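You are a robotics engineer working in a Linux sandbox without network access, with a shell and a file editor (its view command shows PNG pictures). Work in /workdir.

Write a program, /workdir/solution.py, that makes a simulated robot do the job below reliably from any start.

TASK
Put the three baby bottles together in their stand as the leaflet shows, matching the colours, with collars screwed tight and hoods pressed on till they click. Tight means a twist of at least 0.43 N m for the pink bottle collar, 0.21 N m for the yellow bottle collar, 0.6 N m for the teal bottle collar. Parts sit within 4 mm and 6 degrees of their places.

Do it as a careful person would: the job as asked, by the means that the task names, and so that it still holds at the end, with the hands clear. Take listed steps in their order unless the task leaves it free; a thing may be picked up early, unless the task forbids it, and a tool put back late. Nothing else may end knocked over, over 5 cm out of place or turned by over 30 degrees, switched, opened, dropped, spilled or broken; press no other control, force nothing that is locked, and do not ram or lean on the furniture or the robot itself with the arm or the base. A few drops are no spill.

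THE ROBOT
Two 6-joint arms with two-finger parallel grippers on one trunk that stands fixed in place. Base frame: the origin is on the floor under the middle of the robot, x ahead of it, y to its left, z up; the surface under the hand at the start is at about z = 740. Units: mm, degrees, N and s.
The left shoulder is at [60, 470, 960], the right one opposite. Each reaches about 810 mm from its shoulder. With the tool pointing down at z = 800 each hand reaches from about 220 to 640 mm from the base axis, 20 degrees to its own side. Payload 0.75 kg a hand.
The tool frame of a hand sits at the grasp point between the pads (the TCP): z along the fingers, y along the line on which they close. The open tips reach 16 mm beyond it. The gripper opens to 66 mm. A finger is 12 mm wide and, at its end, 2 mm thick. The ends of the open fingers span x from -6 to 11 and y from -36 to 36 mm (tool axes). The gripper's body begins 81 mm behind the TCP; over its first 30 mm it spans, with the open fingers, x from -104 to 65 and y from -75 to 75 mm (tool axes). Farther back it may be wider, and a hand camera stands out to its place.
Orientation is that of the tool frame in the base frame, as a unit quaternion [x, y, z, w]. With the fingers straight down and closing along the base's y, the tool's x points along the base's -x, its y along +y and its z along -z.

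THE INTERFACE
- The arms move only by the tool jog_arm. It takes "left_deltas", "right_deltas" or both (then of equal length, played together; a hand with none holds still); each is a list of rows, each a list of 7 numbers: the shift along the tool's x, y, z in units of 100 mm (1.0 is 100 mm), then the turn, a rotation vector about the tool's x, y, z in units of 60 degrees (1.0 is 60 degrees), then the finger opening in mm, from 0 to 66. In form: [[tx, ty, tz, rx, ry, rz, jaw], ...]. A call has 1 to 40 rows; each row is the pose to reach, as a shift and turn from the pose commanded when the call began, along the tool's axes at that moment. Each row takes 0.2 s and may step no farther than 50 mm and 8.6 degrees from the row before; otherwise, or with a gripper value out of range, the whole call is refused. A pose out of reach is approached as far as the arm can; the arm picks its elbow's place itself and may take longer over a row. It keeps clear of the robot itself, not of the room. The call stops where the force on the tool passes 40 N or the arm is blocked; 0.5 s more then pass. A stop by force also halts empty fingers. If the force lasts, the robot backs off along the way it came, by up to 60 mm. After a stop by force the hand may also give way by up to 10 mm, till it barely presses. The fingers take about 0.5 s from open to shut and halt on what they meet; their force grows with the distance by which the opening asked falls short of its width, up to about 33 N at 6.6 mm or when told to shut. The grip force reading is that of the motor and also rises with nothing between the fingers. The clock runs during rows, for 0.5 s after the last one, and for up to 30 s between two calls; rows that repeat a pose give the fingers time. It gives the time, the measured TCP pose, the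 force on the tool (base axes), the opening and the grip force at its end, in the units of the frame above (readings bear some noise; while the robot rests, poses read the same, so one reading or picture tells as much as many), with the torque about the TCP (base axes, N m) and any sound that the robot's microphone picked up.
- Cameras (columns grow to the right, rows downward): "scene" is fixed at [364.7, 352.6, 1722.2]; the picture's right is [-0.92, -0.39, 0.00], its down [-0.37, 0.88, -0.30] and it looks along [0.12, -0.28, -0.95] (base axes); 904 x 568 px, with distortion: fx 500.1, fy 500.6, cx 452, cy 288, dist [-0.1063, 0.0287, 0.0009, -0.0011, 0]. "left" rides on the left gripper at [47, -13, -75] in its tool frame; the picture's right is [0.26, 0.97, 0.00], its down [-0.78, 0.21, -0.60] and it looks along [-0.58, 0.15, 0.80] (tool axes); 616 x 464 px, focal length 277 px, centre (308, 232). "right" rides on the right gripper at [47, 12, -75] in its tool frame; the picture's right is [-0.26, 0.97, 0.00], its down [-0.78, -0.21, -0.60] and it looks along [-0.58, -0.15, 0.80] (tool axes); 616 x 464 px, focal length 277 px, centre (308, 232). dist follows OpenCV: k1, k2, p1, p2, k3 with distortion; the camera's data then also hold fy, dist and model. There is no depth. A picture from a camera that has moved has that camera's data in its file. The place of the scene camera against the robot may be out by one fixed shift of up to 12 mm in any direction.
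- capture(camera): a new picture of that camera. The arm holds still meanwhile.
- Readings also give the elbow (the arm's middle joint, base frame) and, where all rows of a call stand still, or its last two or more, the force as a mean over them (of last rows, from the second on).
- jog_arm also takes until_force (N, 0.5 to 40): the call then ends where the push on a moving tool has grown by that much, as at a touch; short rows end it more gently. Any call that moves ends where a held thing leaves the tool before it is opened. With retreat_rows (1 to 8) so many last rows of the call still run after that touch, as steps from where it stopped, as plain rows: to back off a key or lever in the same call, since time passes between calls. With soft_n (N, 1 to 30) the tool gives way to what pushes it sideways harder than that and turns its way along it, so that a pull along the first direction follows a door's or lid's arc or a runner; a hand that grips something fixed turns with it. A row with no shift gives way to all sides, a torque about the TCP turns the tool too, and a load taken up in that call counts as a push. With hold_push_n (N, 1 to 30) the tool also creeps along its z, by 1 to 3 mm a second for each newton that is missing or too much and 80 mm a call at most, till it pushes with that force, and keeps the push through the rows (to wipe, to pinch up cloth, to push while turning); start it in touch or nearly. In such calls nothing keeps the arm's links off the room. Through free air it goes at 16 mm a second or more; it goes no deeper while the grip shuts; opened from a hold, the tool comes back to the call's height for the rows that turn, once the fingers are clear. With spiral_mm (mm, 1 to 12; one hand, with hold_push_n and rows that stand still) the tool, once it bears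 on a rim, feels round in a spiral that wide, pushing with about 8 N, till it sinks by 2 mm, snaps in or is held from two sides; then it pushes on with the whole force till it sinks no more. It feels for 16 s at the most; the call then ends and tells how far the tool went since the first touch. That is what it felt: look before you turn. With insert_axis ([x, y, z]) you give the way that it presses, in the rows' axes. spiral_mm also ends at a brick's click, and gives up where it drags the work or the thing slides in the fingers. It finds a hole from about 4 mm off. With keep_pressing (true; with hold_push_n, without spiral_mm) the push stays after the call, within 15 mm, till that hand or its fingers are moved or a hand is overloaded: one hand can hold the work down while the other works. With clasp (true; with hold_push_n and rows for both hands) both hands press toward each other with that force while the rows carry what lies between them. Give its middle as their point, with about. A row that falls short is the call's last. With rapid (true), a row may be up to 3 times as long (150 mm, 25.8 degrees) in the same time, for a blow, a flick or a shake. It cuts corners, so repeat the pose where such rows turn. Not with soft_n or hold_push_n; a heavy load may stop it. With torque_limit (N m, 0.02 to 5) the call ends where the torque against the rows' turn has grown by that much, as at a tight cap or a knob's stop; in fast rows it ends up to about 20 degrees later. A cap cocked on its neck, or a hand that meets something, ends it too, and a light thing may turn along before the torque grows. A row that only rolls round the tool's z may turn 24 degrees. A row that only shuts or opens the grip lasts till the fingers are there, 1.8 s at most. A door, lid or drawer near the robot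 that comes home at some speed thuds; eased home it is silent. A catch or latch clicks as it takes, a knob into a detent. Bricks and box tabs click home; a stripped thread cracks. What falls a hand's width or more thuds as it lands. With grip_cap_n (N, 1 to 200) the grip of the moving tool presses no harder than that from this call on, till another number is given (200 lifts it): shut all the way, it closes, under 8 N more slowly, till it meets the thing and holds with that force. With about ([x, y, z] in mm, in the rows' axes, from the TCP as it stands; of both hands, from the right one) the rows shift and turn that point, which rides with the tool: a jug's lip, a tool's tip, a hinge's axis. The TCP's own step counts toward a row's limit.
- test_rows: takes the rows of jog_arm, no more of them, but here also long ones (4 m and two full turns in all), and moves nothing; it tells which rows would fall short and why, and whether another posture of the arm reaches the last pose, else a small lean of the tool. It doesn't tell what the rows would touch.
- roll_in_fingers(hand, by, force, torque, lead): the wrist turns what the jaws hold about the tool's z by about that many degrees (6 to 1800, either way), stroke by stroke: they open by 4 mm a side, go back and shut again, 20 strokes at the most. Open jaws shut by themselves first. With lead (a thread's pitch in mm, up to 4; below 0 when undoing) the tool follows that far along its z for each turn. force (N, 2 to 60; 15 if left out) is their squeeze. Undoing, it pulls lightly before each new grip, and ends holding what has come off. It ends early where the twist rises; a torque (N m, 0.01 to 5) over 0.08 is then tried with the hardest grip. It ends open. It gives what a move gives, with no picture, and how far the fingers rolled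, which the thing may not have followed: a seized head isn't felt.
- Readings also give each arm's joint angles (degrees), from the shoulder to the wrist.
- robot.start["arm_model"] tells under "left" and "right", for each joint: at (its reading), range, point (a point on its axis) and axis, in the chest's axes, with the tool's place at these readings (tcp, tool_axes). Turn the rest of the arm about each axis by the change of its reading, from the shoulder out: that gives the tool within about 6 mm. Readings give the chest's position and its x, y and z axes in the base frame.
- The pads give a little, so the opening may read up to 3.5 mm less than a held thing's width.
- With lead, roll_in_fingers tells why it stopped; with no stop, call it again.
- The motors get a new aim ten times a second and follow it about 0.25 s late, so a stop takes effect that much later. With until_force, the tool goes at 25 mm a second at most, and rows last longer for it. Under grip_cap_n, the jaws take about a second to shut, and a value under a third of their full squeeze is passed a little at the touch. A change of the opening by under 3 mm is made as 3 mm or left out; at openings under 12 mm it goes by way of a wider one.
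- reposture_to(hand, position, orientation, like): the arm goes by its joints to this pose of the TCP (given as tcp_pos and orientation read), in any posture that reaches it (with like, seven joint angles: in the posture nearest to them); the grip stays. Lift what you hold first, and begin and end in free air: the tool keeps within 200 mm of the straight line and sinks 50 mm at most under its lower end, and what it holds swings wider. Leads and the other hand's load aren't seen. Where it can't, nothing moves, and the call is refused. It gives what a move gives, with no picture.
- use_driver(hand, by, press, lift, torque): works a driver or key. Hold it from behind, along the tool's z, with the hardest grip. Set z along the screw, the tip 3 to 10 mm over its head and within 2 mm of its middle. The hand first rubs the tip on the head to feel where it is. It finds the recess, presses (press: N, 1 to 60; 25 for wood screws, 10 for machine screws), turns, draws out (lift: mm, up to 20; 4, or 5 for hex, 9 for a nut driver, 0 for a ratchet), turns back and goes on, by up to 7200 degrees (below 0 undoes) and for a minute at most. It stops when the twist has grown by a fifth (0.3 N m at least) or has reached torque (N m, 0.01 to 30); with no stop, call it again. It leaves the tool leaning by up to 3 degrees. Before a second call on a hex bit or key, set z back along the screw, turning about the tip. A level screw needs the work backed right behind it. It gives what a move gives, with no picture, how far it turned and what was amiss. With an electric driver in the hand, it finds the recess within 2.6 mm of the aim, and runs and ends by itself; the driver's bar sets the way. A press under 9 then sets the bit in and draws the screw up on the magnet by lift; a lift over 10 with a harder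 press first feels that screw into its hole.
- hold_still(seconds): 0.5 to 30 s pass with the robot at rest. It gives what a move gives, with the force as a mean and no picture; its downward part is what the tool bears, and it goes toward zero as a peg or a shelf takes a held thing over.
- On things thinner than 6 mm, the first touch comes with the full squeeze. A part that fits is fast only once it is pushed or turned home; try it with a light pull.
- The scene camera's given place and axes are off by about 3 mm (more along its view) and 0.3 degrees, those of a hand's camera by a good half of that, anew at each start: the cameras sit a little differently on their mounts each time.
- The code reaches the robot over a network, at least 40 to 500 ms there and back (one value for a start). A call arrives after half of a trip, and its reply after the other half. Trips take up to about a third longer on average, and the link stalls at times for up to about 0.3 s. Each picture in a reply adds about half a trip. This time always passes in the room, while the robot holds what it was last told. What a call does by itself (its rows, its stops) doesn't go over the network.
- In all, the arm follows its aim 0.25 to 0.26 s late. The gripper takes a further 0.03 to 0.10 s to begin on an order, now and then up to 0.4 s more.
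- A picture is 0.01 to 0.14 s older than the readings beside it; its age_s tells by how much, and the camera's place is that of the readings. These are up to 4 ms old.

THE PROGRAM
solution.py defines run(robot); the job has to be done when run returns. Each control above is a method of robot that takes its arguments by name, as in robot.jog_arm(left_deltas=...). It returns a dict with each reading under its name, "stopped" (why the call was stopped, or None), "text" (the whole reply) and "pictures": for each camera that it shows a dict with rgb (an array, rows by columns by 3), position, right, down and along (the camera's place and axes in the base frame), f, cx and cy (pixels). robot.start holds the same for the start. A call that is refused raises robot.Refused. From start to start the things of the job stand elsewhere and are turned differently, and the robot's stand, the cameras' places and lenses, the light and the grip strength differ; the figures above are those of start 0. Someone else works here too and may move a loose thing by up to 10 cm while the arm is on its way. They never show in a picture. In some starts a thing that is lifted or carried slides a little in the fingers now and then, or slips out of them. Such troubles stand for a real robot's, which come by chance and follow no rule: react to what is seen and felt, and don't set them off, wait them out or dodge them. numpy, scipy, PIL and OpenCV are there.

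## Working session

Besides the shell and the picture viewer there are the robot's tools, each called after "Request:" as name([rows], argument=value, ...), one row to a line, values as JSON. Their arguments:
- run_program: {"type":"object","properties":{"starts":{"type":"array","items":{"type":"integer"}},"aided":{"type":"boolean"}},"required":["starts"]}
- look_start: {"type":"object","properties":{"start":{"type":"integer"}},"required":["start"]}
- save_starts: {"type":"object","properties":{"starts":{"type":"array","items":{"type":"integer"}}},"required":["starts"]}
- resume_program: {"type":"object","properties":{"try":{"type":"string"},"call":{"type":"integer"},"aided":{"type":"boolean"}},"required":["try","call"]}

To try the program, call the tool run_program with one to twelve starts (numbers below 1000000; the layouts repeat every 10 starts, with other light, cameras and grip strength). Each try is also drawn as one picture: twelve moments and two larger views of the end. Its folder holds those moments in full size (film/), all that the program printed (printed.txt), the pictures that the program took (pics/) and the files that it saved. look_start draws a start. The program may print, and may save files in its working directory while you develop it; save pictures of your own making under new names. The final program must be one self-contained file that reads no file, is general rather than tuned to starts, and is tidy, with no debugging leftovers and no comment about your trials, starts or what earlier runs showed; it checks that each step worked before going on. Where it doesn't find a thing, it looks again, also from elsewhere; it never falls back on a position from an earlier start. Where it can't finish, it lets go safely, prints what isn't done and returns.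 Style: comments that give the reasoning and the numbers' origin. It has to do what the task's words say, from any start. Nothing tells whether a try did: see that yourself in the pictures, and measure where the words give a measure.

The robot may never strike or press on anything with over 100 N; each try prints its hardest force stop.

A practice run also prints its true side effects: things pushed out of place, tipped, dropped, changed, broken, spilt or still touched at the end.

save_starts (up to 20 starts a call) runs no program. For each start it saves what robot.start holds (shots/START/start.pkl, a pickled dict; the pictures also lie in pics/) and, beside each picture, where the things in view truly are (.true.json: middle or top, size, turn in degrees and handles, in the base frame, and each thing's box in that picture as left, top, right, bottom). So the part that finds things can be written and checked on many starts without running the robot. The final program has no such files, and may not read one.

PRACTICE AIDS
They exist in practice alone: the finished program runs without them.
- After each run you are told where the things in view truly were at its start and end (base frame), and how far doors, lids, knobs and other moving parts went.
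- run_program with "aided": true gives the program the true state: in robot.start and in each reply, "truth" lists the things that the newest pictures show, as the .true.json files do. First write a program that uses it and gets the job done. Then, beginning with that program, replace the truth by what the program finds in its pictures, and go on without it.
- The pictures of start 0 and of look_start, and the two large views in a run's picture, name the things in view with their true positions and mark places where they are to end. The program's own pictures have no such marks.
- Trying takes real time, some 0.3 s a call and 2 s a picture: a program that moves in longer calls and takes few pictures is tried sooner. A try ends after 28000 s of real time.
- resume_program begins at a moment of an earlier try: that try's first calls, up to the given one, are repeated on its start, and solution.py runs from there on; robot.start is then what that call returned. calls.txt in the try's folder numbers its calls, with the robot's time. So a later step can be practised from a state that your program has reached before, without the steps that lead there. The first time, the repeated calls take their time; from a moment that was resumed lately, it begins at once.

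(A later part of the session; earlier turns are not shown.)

```bash
cd /workdir && cat src/g_moves.py src/h_find.py src/i_stand.py
```

```text
# --------------------------------------------------------------------------------------------------------- moving

class Mover(World):
    """Moves that keep clear of all that is known."""
    FAR = 40.                       # clearances are not worked out beyond this
    MARGIN = 18.                    # on the way: the arm cuts corners and sags by up to a centimetre

    def other(self, arm):
        return self.left if arm is self.right else self.right

    def room(self, points, ignore=(), radii=0.):
        """For points[pose, point]: each pose's clearance from the solids."""
        least = np.full(points.shape[:2], self.FAR) + radii
        for shape, at, axes, owner in self.solids():
            if owner not in ignore:
                near = norm(points - (at + axes @ shape.middle)) - shape.radius < least
                if near.any():
                    least[near] = np.minimum(least[near], shape.distance((points[near] - at) @ axes))
        return (least - radii).min(1)

    def clearance(self, arm, postures, jaw=None, ignore=(), load=True):
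        half = np.array([0, (max(arm.jaw, arm.gap) if jaw is None else jaw) / 2, 0])
        skin = np.vstack([arm.skins[0], arm.skins[1] - half, arm.skins[2] + half])
        # The robot keeps off its own platform by its readings, and lets the hand 4 mm nearer than this model.
        tcp, axes = arm.chain(postures - arm.error(postures))[:2]
        allowed = PLATFORM.distance(tcp[:, None] + skin @ axes.swapaxes(1, 2)).min(1) + 4
        if arm.held and load:
            skin = np.vstack([skin, arm.held.at + arm.held.skin @ arm.held.axes.T])
        tcp, axes, joints, _ = arm.chain(postures)
        hand = tcp[:, None] + skin @ axes.swapaxes(1, 2)
        forearm = joints[:, 2:3] + np.linspace(0, 1, 9)[:, None] * (joints[:, 4:5] - joints[:, 2:3])
        radii = np.r_[np.zeros(hand.shape[1]), np.full(9, 42.)]
        ignore = (arm, *arm.fingers, arm.held, *ignore)
        return np.minimum(self.room(np.hstack([hand, forearm]) + arm.shift, ignore, radii), allowed)

    def raised(self, arm, q, height):
        """The posture so much higher, drawn back toward the shoulder as far as the reach demands."""
        tcp, axes = arm.pose(q)
        back = np.outer(np.arange(0, 200, 10), about_z(q[0])[:, 0])
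        postures = arm.inverse(tcp + height * UP - back, axes)
        return postures[np.argmax(arm.allows(postures))]

    def travel(self, arm, goal):
        """Goes to a posture by the lowest route that is clear."""
        start = arm.q
        if abs(goal - start).max() < 1.5 * DEG and abs(arm.jaw - arm.gap) < 3:
            return None
        ends = self.clearance(arm, np.array([start, goal]))
        routes = [[]]
        for height in (30, 60, 100, 150):
            up, over = self.raised(arm, start, height), self.raised(arm, goal, height)
            routes += [[up], [over], [up, over]]
        routes += [[up, self.rest(arm), over]]
        for vias in routes:
            if np.isnan(vias).any():
                continue
            path = np.vstack([arm.sweep(a, b) for a, b in zip([start, *vias], [*vias, goal])] + [goal])
            apart = norm(arm.pose(path)[0][:, None] - arm.pose(np.array([start, goal]))[0])
            if (self.clearance(arm, path) > np.minimum((ends + .25 * apart).min(1) - 1, self.MARGIN)).all():
                return self.go(arm, path)
        raise Failed(f'the {arm.name} arm has no clear way')

    def go(self, arm, path, free=True):
        if not arm.allows(path, 0).all():
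            raise Failed(f'the {arm.name} arm cannot reach')
        while len(path):
            bent = np.r_[abs(path[:-1, 4]) > 10 * DEG, True]
            count = np.argmin(np.r_[bent, False]) or np.argmax(bent) + 1
            stopped = arm.follow(path[:count], free) if bent[0] else arm.leap(path[count - 1])
            if stopped:
                raise Failed(f'the {arm.name} arm was stopped: {stopped}')
            path = path[count:]

    def shift(self, arm, tcp, axes=None, step=12., within=np.inf):
        """A short straight move; made again while friction leaves the hand farther off than `within`."""
        axes = arm.pose()[1] if axes is None else axes
        for _ in range(3):
            self.go(arm, arm.line(arm.q, tcp, axes, step))
            if norm(arm.pose()[0] - tcp) < within:
                break

    def rest(self, arm):
        """High beside the trays, out of the scene camera's way."""
        point = arm.shoulder + [240, 30 * np.sign(arm.shoulder[1]), 60]
        return arm.inverse(point, pointing(arm.bearing(point), 0))

    def park(self, arm):
        self.travel(arm, self.rest(arm))

    def withdraw(self, arm, distance):
        """Draws the hand back along its fingers, as far as its reach lets it."""
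        tcp, axes = arm.pose()
        path = arm.line(arm.q, tcp - distance * axes[:, 2] + 5 * UP, axes, 12.)
        self.go(arm, path[np.cumprod(arm.allows(path)) > 0])

    def inspect(self, arm, target, yaw, tilt, distance, lowest=930.):
        """Brings the hand's camera to look at a point, as nearly from this heading, tilt and distance as it can."""
        offs = np.mgrid[-60:61:15, -30:21:10, -60:91:30].reshape(3, -1).T
        offs = offs[np.argsort(norm(offs / [20, 12, 50]), kind='stable')]
        axes = pointing(yaw + offs[:, 0] * DEG, tilt + offs[:, 1] * DEG)
        # The fingers hide the lower half of the picture; the middle of the upper half is 14 degrees off their line.
        aimed = arm.camera.at + np.outer(distance + offs[:, 2], about_y(-14 * DEG) @ UP)
        tcp = target - (axes @ aimed[..., None])[..., 0]
        postures = arm.inverse(tcp, axes)
        for q in postures[arm.allows(postures, 6 * DEG) & (tcp[:, 2] > lowest) & (self.strain(postures) < 3)]:
            if self.clearance(arm, q[None], 66)[0] > 30:
                arm.jaw = arm.jaw if arm.held else 66.
                return self.travel(arm, q)
        raise Failed(f'the {arm.name} arm finds no place to look from')

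    @staticmethod
    def strain(q):
        """A cost for postures that are hard to steer: elbow nearly straight or shut, wrist nearly straight or rolled."""
        q = abs(np.nan_to_num(q)) / DEG
        return (np.maximum(50 - q[..., 2], 0) ** 2 / 300 + np.maximum(q[..., 2] - 125, 0) / 3
                + np.maximum(25 - q[..., 4], 0) / 4 + np.maximum(q[..., 3] - 55, 0) / 8)

    def choose(self, arm, tcp, axes, cost, way, jaw, ignore=(), least=2., wanted=10.):
        """Index and cost of the best pose among many, or None and inf. `way` are offsets that must be clear too."""
        postures = arm.inverse(tcp[:, None] + way, axes[:, None])
        smooth = abs(np.diff(np.nan_to_num(postures), axis=1)).max((1, 2)) < 40 * DEG
        cost = np.where(arm.allows(postures).all(1) & smooth, cost + self.strain(postures).max(1), np.inf)
        best, best_cost = None, np.inf
        for i in np.argsort(cost):
            if cost[i] >= best_cost:
                break
            room = self.clearance(arm, postures[i], jaw, ignore, load=False).min()
            if room > least and cost[i] + max(wanted - room, 0) / 2 < best_cost:
                best, best_cost = i, cost[i] + max(wanted - room, 0) / 2
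        return best, best_cost


# ------------------------------------------------------------------------------------------------------- finding

class Finder(Mover):
    """Looks for things: for all of them at first, and later for one that has been moved or has fallen."""

    def survey(self):
        """Finds everything and gives each part its seat. The views from the hands also teach each arm its errors."""
        for swing, tilt in ((35, 30), (10, 40), (55, 20)):
            self.discover(self.overview())
            for arm in self.arms:
                side = np.sign(arm.shoulder[1])
                ahead = np.r_[arm.shoulder[:2] + [450, -200 * side], TABLE_Z]       # the middle of this arm's field
                tray = min((tray.point() for tray in self.trays if tray.known and tray.point()[1] * side > 0),
                           key=lambda point: norm(point - ahead), default=ahead)
                stand = self.stand.point() if self.stand.known else ahead * [1, 0, 1]
                for target, off in ((tray, -swing), (tray, swing), (stand, swing / 2)):
                    self.inspect(arm, target + 30 * UP, arm.bearing(target) + side * off * DEG, tilt * DEG, 340)
                    view = self.look(arm.camera)
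                    self.discover(view)
                    if self.stand.seen:
                        self.read_labels(view)
                self.park(arm)
            orders = sorted(permutations(range(3)), key=lambda order: -self.labels[order, range(3)].sum())
            best, second = (self.labels[order, range(3)].sum() for order in orders[:2])
            missing = [thing.name for thing in self.things if thing.sightings < 2 and thing.kind != 'tray']
            missing += ['labels on the stand'] * int(best - second < .5)
            if not missing:
                return self.assign(self.stand.shape.wells[list(orders[0])])
        raise Failed('could not find: ' + ', '.join(missing))

    def assign(self, wells):
        """The seats: a teat's flange lies on the neck, a collar on the thread's start, a hood on the collar's step."""
        for colour, well in zip(COLOURS, wells):
            bottle, collar = self.bottles[colour], self.collars[colour]
            for part, base, seat in ((bottle, self.stand, well + WELL_FLOOR * UP), (self.teats[colour], bottle, 111 * UP),
                                     (collar, bottle, 113 * UP), (self.hoods[colour], collar, 14 * UP)):
                part.base, part.seat = base, seat

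    def overview(self):
        for arm in self.arms:
            self.park(arm)
        return self.look(self.overhead)

    def watch(self, arm):
        """Has the idle hand's camera look on from its own side."""
        at, axes = self.stand.pose()
        yaw = self.across(axes) + (np.pi if arm is self.left else 0)
        self.inspect(arm, at + 140 * UP, yaw + wrap(arm.bearing(at) - yaw) / 2, 45 * DEG, 340, 900)

    @staticmethod
    def across(axes):
        """The heading across the stand, away from the right arm."""
        return heading(axes[:, 1] * np.sign(axes[1, 1]))

    def places(self, thing, last):
        """Where to look for a lost thing: where it was, where its paint shows from above, and then all over."""
        yield last
        yield np.r_[last[:2], TABLE_Z]
        spots = [spot for spot, _ in self.spots(self.overview(), thing, thing.part)]
        yield from sorted(spots, key=lambda spot: norm(spot - last))[:4]
        field = np.transpose(mesh((330, 600), (-390, -130, 130, 390), [TABLE_Z]))
        yield from field[np.argsort(norm(field - last))]

    def guesses(self, view, thing, last):
        """Rough poses of a lost thing: as it was, standing, fallen, or askew on its seat."""
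        yield last
        for at, axes in self.standing(view, thing):
            yield at, axes @ about_z(np.pi * (axes[:, 0] @ last[1][:, 0] < 0))     # the stand's ends stay as they were
        if thing.part:
            yaws = np.arange(0, 360, 30) * DEG
            for spot, _ in self.spots(view, thing, fallen=True)[:3]:
                for tilt in thing.FALLEN[thing.kind]:
                    yield from (self.resting(thing, spot, yaw, tilt * DEG) for yaw in yaws[:12 if tilt < 180 else 1])
            if thing.base is self.stand or thing.base.seated:
                yield from ((thing.goal() + height * UP, np.eye(3)) for height in (0, 8))
                mouth = thing.goal() + (22 if thing.kind == 'bottle' else 6) * UP
                yield from ((mouth, about_z(yaw) @ about_y(20 * DEG)) for yaw in yaws[::2])

    def confirm(self, arm, thing, place, last):
        """The pose near a place that pictures from two sides bear out best, or None."""
        self.inspect(arm, place, arm.bearing(place) - 30 * DEG, 20 * DEG, 290)
        view = self.look(arm.camera)
        fits = [fit for fit in self.matches(view, thing, self.guesses(view, thing, last), (8, 8, 2), (3, 3, 10))
                if norm((fit.pose[0] - place)[:2]) < 200]
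        fits.sort(key=lambda fit: -fit.quality)
        if not fits:
            return None
        place = fits[0].pose[0]
        self.inspect(arm, place, arm.bearing(place) + 40 * DEG, 25 * DEG, 250)
        view = self.look(arm.camera)
        pairs = [(first.quality + second.quality, second) for first in fits[:8]
                 for second in self.matches(view, thing, [first.pose], 2, 3)]
        return max(pairs, key=lambda pair: pair[0])[1].pose if pairs else None

    def find(self, thing):
        last = thing.pose()
        thing.put(None, *last, 0, 0).known = False
        for place in self.places(thing, thing.middle()):
            arm = min(self.arms, key=lambda arm: norm(place - arm.shoulder))
            self.park(self.other(arm))
            pose = self.confirm(arm, thing, place, last) if norm(place - arm.shoulder) < 880 else None
            if pose:
                thing.known = True
                if not thing.part:
                    thing.put(None, *self.resting(thing, pose[0], heading(pose[1][:, 0])), (4, 4, .2), (.05, .05, 2))
                elif thing.fits(*pose):
                    thing.put(thing.base, thing.seat, np.eye(3), (1, 1, 2), (2, 2, 0))
                else:
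                    thing.put(None, *pose, 3, 3)
                return self.look(arm.camera)
        raise Failed(f'the {thing.name} cannot be found', thing)


# ----------------------------------------------------------------------------------------------------- the stand

class Setter(Finder):
    """Screwing takes both hands, so the stand has to be where both reach all of its wells."""

    def holding(self, well, normal, ignore):
        """The pose from which the right hand moves in to hold the bottle in a well, just above the stand; or None."""
        off = np.radians([0, -8, 8, -16, 16])
        axes = pointing(normal + off, 80 * DEG)
        tcp = well + 63 * UP - 3 * axes[..., 2]
        way = np.linspace(0, 1, 5)[:, None] * (35 * UP - 70 * axes[:, None, :, 2])
        i, _ = self.choose(self.right, tcp, axes, abs(off) * 5, way, 66, ignore, 1., 8.)
        return None if i is None else (tcp[i] + way[i, -1], axes[i])

    def workable(self, at, axes, spare=0.):
        """Whether, with the stand there, the left hand can stand upright over each well and the right can hold."""
        wells = at + self.stand.shape.wells @ axes.T
        if norm((wells - self.left.shoulder)[:, :2]).max() > 560 - spare:       # its reach above a teat is 575
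            return False
        if norm((wells - self.right.shoulder)[:, :2]).max() > 700 - spare:      # for collars, at a tilt of 40 degrees
            return False
        ignore = [self.left, *self.left.fingers] + [thing for thing in self.things if thing.kind not in ('tray', 'hood')]
        return all(self.holding(well, self.across(axes), ignore) for well in wells)

    def drags(self, end):
        """Ways to slide the stand to where it can be worked on, as its positions and axes along them.

        The end nearer the left arm leads toward the robot and the rest trails, which takes the least twist.
        """
        at, axes = self.stand.pose()
        lead, t = end * [1, 1, 0], np.linspace(0, 1, 46)
        rim = self.stand.skin[self.stand.skin[:, 2] < 15]
        ignore = (TABLE, self.stand, *self.arms, *self.left.fingers, *self.right.fingers)
        offs = np.mgrid[-20:61:10, -40:101:20, -30:21:10].reshape(3, -1).T
        for dx, dy, yaw in offs[np.argsort(norm(offs / [20, 20, 10]), kind='stable')]:
            # A row that points at the robot, a little left of the middle, is as near as can be to both shoulders.
            goal = np.array([345 + dx, 90 + dy, TABLE_Z])
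            swing = wrap(np.pi + (yaw - 10) * DEG - heading(axes @ lead))
            last = about_z(swing) @ axes
            if self.room((goal + rim @ last.T)[None], ignore)[0] < 10 or not self.workable(goal, last, 15):
                continue
            for power, bulge in ((1, 0), (.7, 0), (1.5, 0), (1, 40), (1, -40), (1.5, 40), (.7, -40)):
                turned = about_z(swing * (t ** power if power >= 1 else 1 - (1 - t) ** (1 / power))) @ axes
                a, b = at + axes @ lead, goal + last @ lead
                ats = a + np.outer(t, b - a) + np.outer(4 * t * (1 - t) * bulge, unit(np.cross(UP, b - a))) - turned @ lead
                room = self.room(ats[:, None] + rim @ turned.swapaxes(1, 2), ignore)
                if (room > np.minimum(room[0] - 3 + 15 * t, 12)).all():
                    yield ats, turned

    def bring_stand(self):
        """Slides the empty stand within reach of both hands, by the wall of an end well."""
        arm, stand = self.left, self.stand
        at, axes = stand.pose()
        end = min(stand.shape.wells[::2], key=lambda well: norm(at + axes @ well - arm.shoulder))
        walls = [end + unit(end) * 37.5, end + [0, 35, 0], end - [0, 35, 0]]    # middles of its three thin walls
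        grips = [(wall + 27 * UP - local @ [3.5, 0, 8], local, tilt)
                 for wall in walls for side in (1, -1) for tilt in (0, 15, 30)
                 for local in [pointing(heading(wall - end) + side * np.pi / 2, tilt * DEG)]]
        for ats, turned in islice(self.drags(end), 12):
            best, best_cost = None, np.inf
            for point, local, tilt in grips:
                path = arm.inverse(ats + turned @ point, turned @ local)
                above = arm.inverse(ats[::45] + turned[::45] @ point + 50 * UP, turned[::45] @ local)
                cost = self.strain(path).max() + tilt / 15
                if (cost < best_cost and arm.allows(np.vstack([path, above]), 8 * DEG).all()
                        and abs(np.diff(path, axis=0)).max() < 10 * DEG
                        and self.clearance(arm, np.vstack([path[::3], above]), 40, [stand]).min() > 5):
                    best, best_cost = (point, local, above[0]), cost
            if best:
                break
        else:
            raise Failed('there is no way to bring the stand within reach of both hands')
        point, local, above = best
        arm.jaw = 42.
        self.travel(arm, above)
        self.look(arm.camera)
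        now, now_axes = stand.pose()
        if not stand.seen or norm(now - at) > 8:
            raise Failed('the stand is not where it was', stand)
        self.shift(arm, now + now_axes @ point, now_axes @ local, 8., within=2.)
        arm.grip(0)
        if 10 < arm.gap < 22:
            self.go(arm, arm.inverse(ats + turned @ point + np.outer(np.linspace(1, 0, 46), now - at), turned @ local))
            stand.put(None, ats[-1], turned[-1], (6, 6, .2), (.05, .05, 4), ats[-1] + turned[-1] @ point)
        arm.grip(36)
        self.shift(arm, arm.pose()[0] + 50 * UP)
        self.inspect(arm, stand.point(30), arm.bearing(stand.point()), 20 * DEG, 280)
        self.look(arm.camera, self.overhead)
```

```bash
cd /workdir && cat src/j_parts.py src/k_job.py
```

```text
# --------------------------------------------------------------------------------------------- taking and putting

class Handling(NamedTuple):
    """How a kind of part is taken and put in its seat."""
    depth: float                    # the point between the pads, this far beyond the TCP, goes on the part's axis ...
    height: float                   # ... this far above its base ...
    width: float                    # ... where it is so wide
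    jaw: float                      # opening on the way to it
    force: float                    # squeeze in N; the rubber teat and the thin hood get little
    gaps: tuple                     # least and most opening of a sound hold
    slants: tuple                   # degrees between the fingers and its axis, the best first; more gives more reach
    hover: float                    # heights above its seat: where it is clear of what it goes on, ...
    poise: float                    # ... where it is some 5 mm short of touching, ...
    home: float                     # ... and below which it is in, so that it may be let go

    @property
    def pad(self):
        return np.array([3.5, 0, self.depth])


HANDLING = dict(bottle=Handling(0, 80, 54, 66, 30, (48, 56), (20, 30, 40, 50), 55, 34, 12),
                teat=Handling(10, 20, 25.2, 48, 10, (10, 34), (20, 30, 10, 40), 30, 12, 3),
                collar=Handling(10, 9.5, 47.4, 64, 15, (42, 49), (32, 25, 40, 18), 52, 14, 3),
                hood=Handling(4, 24, 45.2, 64, 8, (38, 48), (32, 25, 40, 18), 44, 13, 8.5))


class Fitter(Setter):
    # Further slants for a part that has fallen over; below zero the hand has its camera on the other side.
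    STEEP = (50, -30, -45, 60, -60, 75)
    CROSSWISE = (90, 110, -110, -130, 140, -145, 150)       # these can only turn it and lay it down again

    def grips(self, arm, thing, slant):
        """The best tool axes for taking a part at this slant and their cost, or None and inf."""
        how, own = HANDLING[thing.kind], thing.pose()[1]
        level = heading(own[2]) if abs(own[2, 2]) < .99 else 0      # from this side the pads are level with each other
        axes = own @ pointing(level + np.arange(0, 360, 15) * DEG, slant * DEG)
        axes = axes[(abs(axes[:, 2, 1]) < .2) & (axes[:, 2, 2] < -.4)]
        if not len(axes):
            return None, np.inf
        back = -axes[:, None, :, 2] * np.linspace(self.back_off(thing), 0, 4)[:, None]
        way = np.concatenate([back, np.tile(np.outer([15, 35], UP), (len(axes), 1, 1))], axis=1)
        i, cost = self.choose(arm, thing.point(how.height) - axes @ how.pad, axes, self.twist(arm, thing.point(), axes),
                              way, how.jaw, self.unhindered(arm, thing), .5, 8.)
        return None if i is None else axes[i], cost

    @staticmethod
    def twist(arm, point, axes):
        """A cost for fingers that do not close square to the arm."""
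        return 2 * abs(wrap(heading(axes[..., 1]) - np.pi / 2 - arm.bearing(point)))

    @staticmethod
    def back_off(thing):
        """From this far back the open fingers are well clear of a part, and the camera sees all of it."""
        return thing.shape.height - HANDLING[thing.kind].height + 45

    def placing(self, arm, thing, slant, grip):
        """The best tool axes for seating a part whose base is at `grip` in the tool's frame, and their cost."""
        how, goal = HANDLING[thing.kind], thing.goal()
        axes = pointing(arm.bearing(goal) + np.arange(0, 360, 15) * DEG, slant)
        i, cost = self.choose(arm, goal - axes @ grip, axes, self.twist(arm, goal, axes),
                              np.outer([0, 15, how.hover], UP), how.jaw, self.unhindered(arm, thing), 2., 12.)
        return None if i is None else axes[i], cost

    def unhindered(self, arm, thing):
        """What a plan need not keep clear of: the part itself, and the other arm, which will make way."""
        return [thing, self.other(arm), *self.other(arm).fingers]

    def plan_grip(self, arm, thing):
        """Tool axes for taking a part, such that it can then go straight to its seat, and their cost."""
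        how, best, best_cost = HANDLING[thing.kind], None, np.inf
        for rank, slant in enumerate(how.slants + self.STEEP):
            rank *= 2 if rank >= len(how.slants) else 1
            if rank >= best_cost:
                break
            axes, cost = self.grips(arm, thing, slant)
            if rank + cost < best_cost:
                grip = how.pad - how.height * pointing(0, slant * DEG)[2]
                cost += rank + self.placing(arm, thing, slant * DEG, grip)[1]
                if cost < best_cost:
                    best, best_cost = axes, cost
        return best, best_cost

    def take(self, arm, thing, axes):
        how = HANDLING[thing.kind]
        target = lambda: thing.point(how.height) - axes @ how.pad
        planned, arm.jaw = target(), how.jaw
        self.travel(arm, arm.inverse(planned - self.back_off(thing) * axes[:, 2], axes))
        for short, within in ((20, np.inf), (0, 2.)):
            self.look(arm.camera)
            if thing.missed or short and not thing.seen or norm(target() - planned) > 8:
                raise Failed(f'the {thing.name} is not where it was', thing)
            self.shift(arm, target() - short * axes[:, 2], axes, 8., within)
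        arm.grip(0, how.force)
        if not how.gaps[0] < arm.gap < how.gaps[1]:
            raise Failed(f'the fingers missed the {thing.name}', thing)
        # The pads centre the part and square it up between them.
        tcp, axes = arm.pose()
        at, lean = (thing.point() - tcp) @ axes, thing.pose()[1][:, 2] @ axes
        arm.held = thing.put(arm, at * [1, 0, 1], about_y(np.arctan2(lean[0], lean[2])), (1.5, .5, 1.5), (1, 2, 1),
                             how.pad)
        width = how.width if arm.gap < how.width else 2 * thing.shape.half[0]    # a teat may be caught by its flange
        thing.shape.squash[1] = min((arm.gap + 1.3) / width, 1)                 # the pads give by 1.3 mm
        self.shift(arm, tcp + 35 * UP, step=8.)

    def release(self, arm):
        thing = arm.held
        arm.grip(HANDLING[thing.kind].jaw)
        thing.put(None, *thing.pose(), 3, 3)
        thing.shape.squash[1], arm.held = 1, None

    @staticmethod
    def slant(thing):
        """The angle between a held part's axis and the fingers."""
        return np.arctan2(-thing.axes[0, 2], -thing.axes[2, 2])

    @staticmethod
    def line_up(arm, point, axes):
        """The tool's pose, near these axes, that has the held part upright with its base at a point."""
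        lean = np.cross(axes @ arm.held.axes[:, 2], UP)
        axes = turn(lean) @ axes if norm(lean) > .7 * DEG else axes     # less is not worth stirring the wrist for
        return point - axes @ arm.held.at, axes

    def centre(self, arm, point):
        """Brings the held part's base to a point from above, again and again till the scatter leaves it right there."""
        for tries in range(15):
            tcp, axes = self.line_up(arm, point, arm.pose()[1])
            above = arm.line(arm.q, tcp + 5 * UP, axes, 6.)
            self.go(arm, np.vstack([above, arm.line(above[-1], tcp, axes, 3.)]))
            if norm((arm.held.point() - point)[:2]) < .5 + .04 * tries:
                break

    def jostled(self, colour, lean):
        """After a touch, the bottle may be anywhere within its play in the well, and the teat within its own."""
        for part, play in ((self.bottles[colour], .7), (self.teats[colour], 1.)):
            if part.seated:
                part.put(part.base, part.seat, np.eye(3), (play, play, .3), (lean, lean, 0))

    def put(self, arm):
        """Puts the held part in its seat, which leaves it about a millimetre of play."""
        thing = arm.held
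        how, teat = HANDLING[thing.kind], self.teats[thing.colour]

        def look():
            self.look(arm.camera, self.other(arm).camera)
            if not thing.seen or not how.gaps[0] < arm.gap < how.gaps[1]:
                raise Failed(f'the {thing.name} is not in the fingers as it was')

        axes, _ = self.placing(arm, thing, self.slant(thing), thing.at)
        if axes is None:
            raise Failed(f'the seat of the {thing.name} cannot be reached')
        self.travel(arm, arm.inverse(*self.line_up(arm, thing.goal() + how.hover * UP, axes)))
        thing.loosen((1, .2, 1), (.3, 2, .3), how.pad)
        look()
        if not thing.base.seen:
            raise Failed(f'the {thing.base.name} is not where it was', thing.base if self.stand.seen else self.stand)
        # A collar has to pass the teat's flange and then the neck, so it is aimed at various points between the two.
        for share in (.5, .5, .1, .9, .5, .1, .9, .5):
            flange = lambda: (teat.point(9) - teat.goal()) * [1, 1, 0] * (thing.kind == 'collar')
            point = lambda: thing.goal() + how.poise * UP + share * flange()
            for _ in range(3):
                self.centre(arm, point())
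                look()
                if norm((thing.point() - point())[:2]) < .8:
                    break
            arm.sink(how.poise, 3)
            thing.loosen((.7, .1, .7), (.2, 2, .2), how.pad)
            self.jostled(thing.colour, 1.5)
            look()
            self.jostled(thing.colour, .3)
            if (thing.point() - thing.goal())[2] < how.home and thing.pose()[1][2, 2] > np.cos(6 * DEG):
                break
        else:
            raise Failed(f'the {thing.name} does not go in')
        self.release(arm)
        thing.put(thing.base, thing.seat, np.eye(3), (1, 1, 2), (2, 2, 0))
        self.withdraw(arm, self.back_off(thing))
        self.look(arm.camera, self.other(arm).camera)
        if not thing.seen or not thing.fits(*thing.pose()):
            raise Failed(f'the {thing.name} is not seated', thing)

    def set_down(self, arm):
        """Lays the held part on a free spot: upright if the grip allows, else on its side and across the arm's way."""
        thing = arm.held
        how, slant = HANDLING[thing.kind], self.slant(thing)
        x, y, yaw = mesh(np.arange(270, 600, 40), np.arange(-520, 521, 40), np.arange(0, 360, 30) * DEG)
        spots = np.c_[x, y, np.full(len(x), TABLE_Z)]
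        ignore = (TABLE, thing, arm, *arm.fingers)
        free = self.room(spots[:, None] + ring(thing.shape.radius + 15, 6, 8), ignore) > 20
        spots, yaw = spots[free], yaw[free]
        for tilt in (0, np.sign(slant) * thing.FALLEN[thing.kind][0] * DEG):
            axes = pointing(yaw, slant - tilt)
            low = ((thing.at + thing.shape.corners @ thing.axes.T) @ axes[0, 2]).min()
            tcp = spots - axes @ (thing.at + thing.axes @ thing.shape.middle) * [1, 1, 0] - low * UP
            # At 450 mm from the shoulder the hand can lean to either side.
            cost = abs(norm((spots - arm.shoulder)[:, :2]) - 450) / 40 + norm(tcp - arm.pose()[0]) / 200
            cost += 4 * abs(np.cos(yaw - arm.bearing(spots))) if tilt else self.twist(arm, spots, axes)
            i = self.choose(arm, tcp, axes, cost, np.outer([0, 40], UP), how.jaw)[0] if axes[0, 2, 2] < -.45 else None
            if i is not None:
                self.travel(arm, arm.inverse(tcp[i] + 40 * UP, axes[i]))
                self.shift(arm, tcp[i] + 10 * UP, axes[i], 8.)
                arm.sink(20, 2)
                self.release(arm)
                return self.withdraw(arm, self.back_off(thing))
        raise Failed(f'there is no place to set the {thing.name} down')

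    def fit_part(self, arm, parts):
        """Seats the handiest of these parts. The other arm steps in where it must; failing both, a part is turned."""
        for arm in (arm, self.other(arm)):
            axes, _, thing = min(((*self.plan_grip(arm, thing), thing) for thing in parts), key=lambda plan: plan[1])
            if axes is not None:
                self.watch(self.other(arm))
                self.take(arm, thing, axes)
                return self.put(arm)
        plans = [(cost + abs(slant) / 20, arm, thing, axes) for arm in self.arms for thing in parts
                 for slant in (0, *HANDLING[thing.kind].slants, *self.STEEP, *self.CROSSWISE)
                 for axes, cost in [self.grips(arm, thing, slant)]]
        _, arm, thing, axes = min(plans, key=lambda plan: plan[0])
        if axes is None:
            raise Failed(f'the {thing.name} cannot be reached', thing)
        self.park(self.other(arm))
        self.take(arm, thing, axes)
        self.set_down(arm)
        return self.find(thing)


# -------------------------------------------------------------------------------------------------------- the job

class Job(Fitter):
    TIGHT = dict(pink=.43, yellow=.21, teal=.6)     # N m, from the task
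    THREAD = 6.                     # a collar goes down by this much, in about two turns
    SETBACKS = 16                   # how many failed steps are made good before it gives up

    def __init__(self, robot):
        super().__init__(robot)
        self.twists, self.clicked = {}, set()       # by colour

    def hold(self, bottle):
        """The right hand takes a bottle from the side, just above the stand. Gives the pose to draw back to."""
        arm = self.right
        start = self.holding(bottle.point(-WELL_FLOOR), self.across(self.stand.pose()[1]), [])
        if not start:
            raise Failed(f'the {bottle.name} cannot be held')
        arm.jaw = 66.
        self.travel(arm, arm.inverse(*start))
        self.look(arm.camera, self.left.camera)
        if not bottle.seen:
            raise Failed(f'the {bottle.name} is not where it was', bottle if self.stand.seen else self.stand)
        self.shift(arm, bottle.point(57) - 3 * start[1][:, 2], start[1], 8., within=1.5)
        arm.grip(0)
        if not 48 < arm.gap < 56:
            raise Failed(f'the fingers missed the {bottle.name}', bottle)
        return start

    def stroke(self, goal):
        """Turns the gripped collar through the wrist's range, or till the twist reaches the goal. Gives its peak."""
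        arm, peak, wary, stale = self.left, 0., 0, 0
        while arm.read[5] < 148 * DEG and peak < goal and stale < 20:
            if wary:
                # A seated collar gains some 0.13 N m a degree, so the last of the way goes in small steps.
                stopped = arm.roll(1.5 * DEG, 1.5 * DEG)
                wary = 10 if arm.torque[2] > .15 else wary - 1
                stale = stale + 1 if .15 < arm.torque[2] < peak else 0      # no gain: one of the grips slips
            else:
                stopped = arm.roll(min(152 * DEG - arm.read[5], 190 * DEG), 5 * DEG, torque_limit=.12)
                wary = 10 if stopped else 0
            peak = max(peak, arm.torque[2])
            if stopped == 'out of reach':
                break
        return peak

    def tighten(self, colour):
        arm, bottle, collar = self.left, self.bottles[colour], self.collars[colour]
        axes = pointing(arm.bearing(collar.point()) + 130 * DEG, 0)     # the wrist wound back for a long stroke
        arm.jaw = 62.
        if self.right.pose()[1][2, 2] < -.5:
            self.park(self.right)
        self.travel(arm, arm.inverse(collar.point(66), axes))
        start = self.hold(bottle)
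        # The wrist's own friction adds about 0.05 N m to the reading; the rest of the margins is for safety.
        enough, goal, peak = self.TIGHT[colour] + .1, self.TIGHT[colour] + .22, 0.
        for _ in range(8):
            self.stand.loosen((1, 1, 0), (0, 0, .3))
            self.jostled(colour, 1.)
            self.look(arm.camera)
            if collar.missed:
                raise Failed(f'the {collar.name} is not on its bottle', collar)
            self.shift(arm, collar.point(17), pointing(heading(arm.pose()[1][:, 1]) - np.pi / 2, 0), 8., within=1.8)
            arm.grip(0)
            if not 42 < arm.gap < 49:
                raise Failed(f'the fingers missed the {collar.name}', collar)
            peak = self.stroke(goal)
            arm.grip(62)
            collar.loosen((.3, .3, 1.5), .5)
            if peak >= enough:
                break
            arm.roll(-130 * DEG - arm.read[5], 20 * DEG)
        self.shift(arm, collar.point(70))
        self.right.grip(66)
        self.shift(self.right, *start)
        self.stand.loosen((1.5, 1.5, 0), (0, 0, .5))
        self.jostled(colour, .3)
        self.look(self.right.camera, arm.camera)
        # A cocked collar resists too, but stays high.
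        if peak < enough or not collar.seen or collar.at[2] > collar.seat[2] - self.THREAD / 2:
            raise Failed(f'the {collar.name} does not come tight')
        collar.seat, self.twists[colour] = collar.seat - self.THREAD * UP, peak

    def press(self, colour):
        """Presses a hood home with the fingertips, a few newtons more at a time, till the microphone hears it."""
        arm, hood = self.left, self.hoods[colour]
        axes = pointing(arm.bearing(hood.point()), 8 * DEG)
        over = lambda height: hood.point(hood.shape.height + height) - axes @ Finger.TIP
        self.watch(self.right)
        arm.jaw = 12.
        self.travel(arm, arm.inverse(over(25), axes))
        self.look(arm.camera, self.right.camera)
        if not hood.seen or not hood.fits(*hood.pose()):
            raise Failed(f'the {hood.name} is not on its collar', hood)
        self.shift(arm, over(6), axes, 6., within=1.5)
        arm.heard = ''
        self.go(arm, arm.line(arm.q, over(-3), axes, 3.), free=False)
        # Each joint is aimed off by what a push straight down would bend it, so that the tips do not skid.
        aim, start, push = arm.aim, over(0), np.zeros(3)
        while 'snap' not in arm.heard and arm.force[2] < 36 and push[2] > -60:
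            push += np.r_[.5 * (start - arm.pose()[0])[:2], -3]
            if arm.command(np.array([aim + push @ arm.jacobian(arm.q)[:3] / arm.STIFFNESS] * 2)):
                break
        if 'snap' in arm.heard:
            self.clicked.add(colour)
        arm.command(np.linspace(arm.aim, aim, 6)[1:])
        self.shift(arm, over(30), axes)
        self.jostled(colour, .3)
        if colour not in self.clicked:
            raise Failed(f'the {hood.name} did not click', hood)

    def check(self):
        """A last look from both sides; the teats were seen before the hoods covered them."""
        for arm in self.arms:
            self.watch(arm)
        self.look(self.left.camera, self.right.camera)
        for thing in self.things:
            if thing.part and thing.kind != 'teat' and not (thing.seen and thing.fits(*thing.pose())):
                raise Failed(f'the {thing.name} is not in its place', thing)

    def step(self):
        """Does the first thing in the leaflet's order that is still to do. Gives False once there is none."""
        loose = lambda parts: [part for part in parts.values() if not part.seated]
        if self.bottles['pink'].base is None:
            self.survey()
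        elif len(loose(self.bottles)) == 3 and not self.workable(*self.stand.pose()):
            self.bring_stand()
        elif parts := loose(self.bottles) or loose(self.teats):
            self.fit_part(self.left, parts)
        elif parts := loose(self.collars):
            self.fit_part(self.right, parts)
        elif colours := [colour for colour in COLOURS if colour not in self.twists]:
            self.tighten(colours[0])
        elif parts := loose(self.hoods):
            self.fit_part(self.right, parts)
        elif colours := [colour for colour in COLOURS if colour not in self.clicked]:
            self.press(colours[0])
        else:
            self.check()
            return False
        return True

    def free_hands(self, lost):
        """Leaves both hands empty, open and drawn back. What they held is added to `lost`."""
        for arm in self.arms:
            thing = arm.held
            if thing:
                lost.append(thing)
                if arm.gap > 5:         # empty fingers have shut by now
                    self.go(arm, arm.sweep(arm.q, self.raised(arm, arm.q, 40), .3))
                    self.set_down(arm)
                else:
                    self.release(arm)
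                    thing.known = False
            elif arm.jaw == 0:
                arm.grip(min(arm.gap + 22, 66))
            if self.clearance(arm, arm.q[None])[0] < 15:
                self.withdraw(arm, 65)

    def undone(self):
        parts = [f'{thing.colour} {thing.kind} not seated' for thing in self.things if thing.part and not thing.seated]
        return (parts + [f'{colour} collar not tight' for colour in COLOURS if colour not in self.twists]
                + [f'{colour} hood not clicked' for colour in COLOURS if colour not in self.clicked])

    def run(self):
        lost, done = [], False
        for setbacks in range(self.SETBACKS):
            try:
                if setbacks:
                    self.free_hands(lost)
                while lost:
                    self.find(lost[-1])
                    lost = [thing for thing in lost if thing is not lost[-1]]
                while self.step():
                    pass
                done = True
                break
            except (Failed, self.robot.Refused) as trouble:
                print('Setback:', trouble)
                suspect = getattr(trouble, 'suspect', None)
                if suspect and lost.count(suspect) > 1:     # two whole searches have been in vain
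                    break
                lost += [suspect] if suspect else []
        try:
            self.free_hands(lost)
            for arm in self.arms:
                self.park(arm)
        except (Failed, self.robot.Refused) as trouble:
            print('The hands are not clear:', trouble)
        if done:
            print('Done. Twists read:', ', '.join(f'{colour} {twist:.2f} N m' for colour, twist in self.twists.items()))
        else:
            print('Not done:', ', '.join(self.undone() or ['the last check']))


def run(robot):
    Job(robot).run()
```

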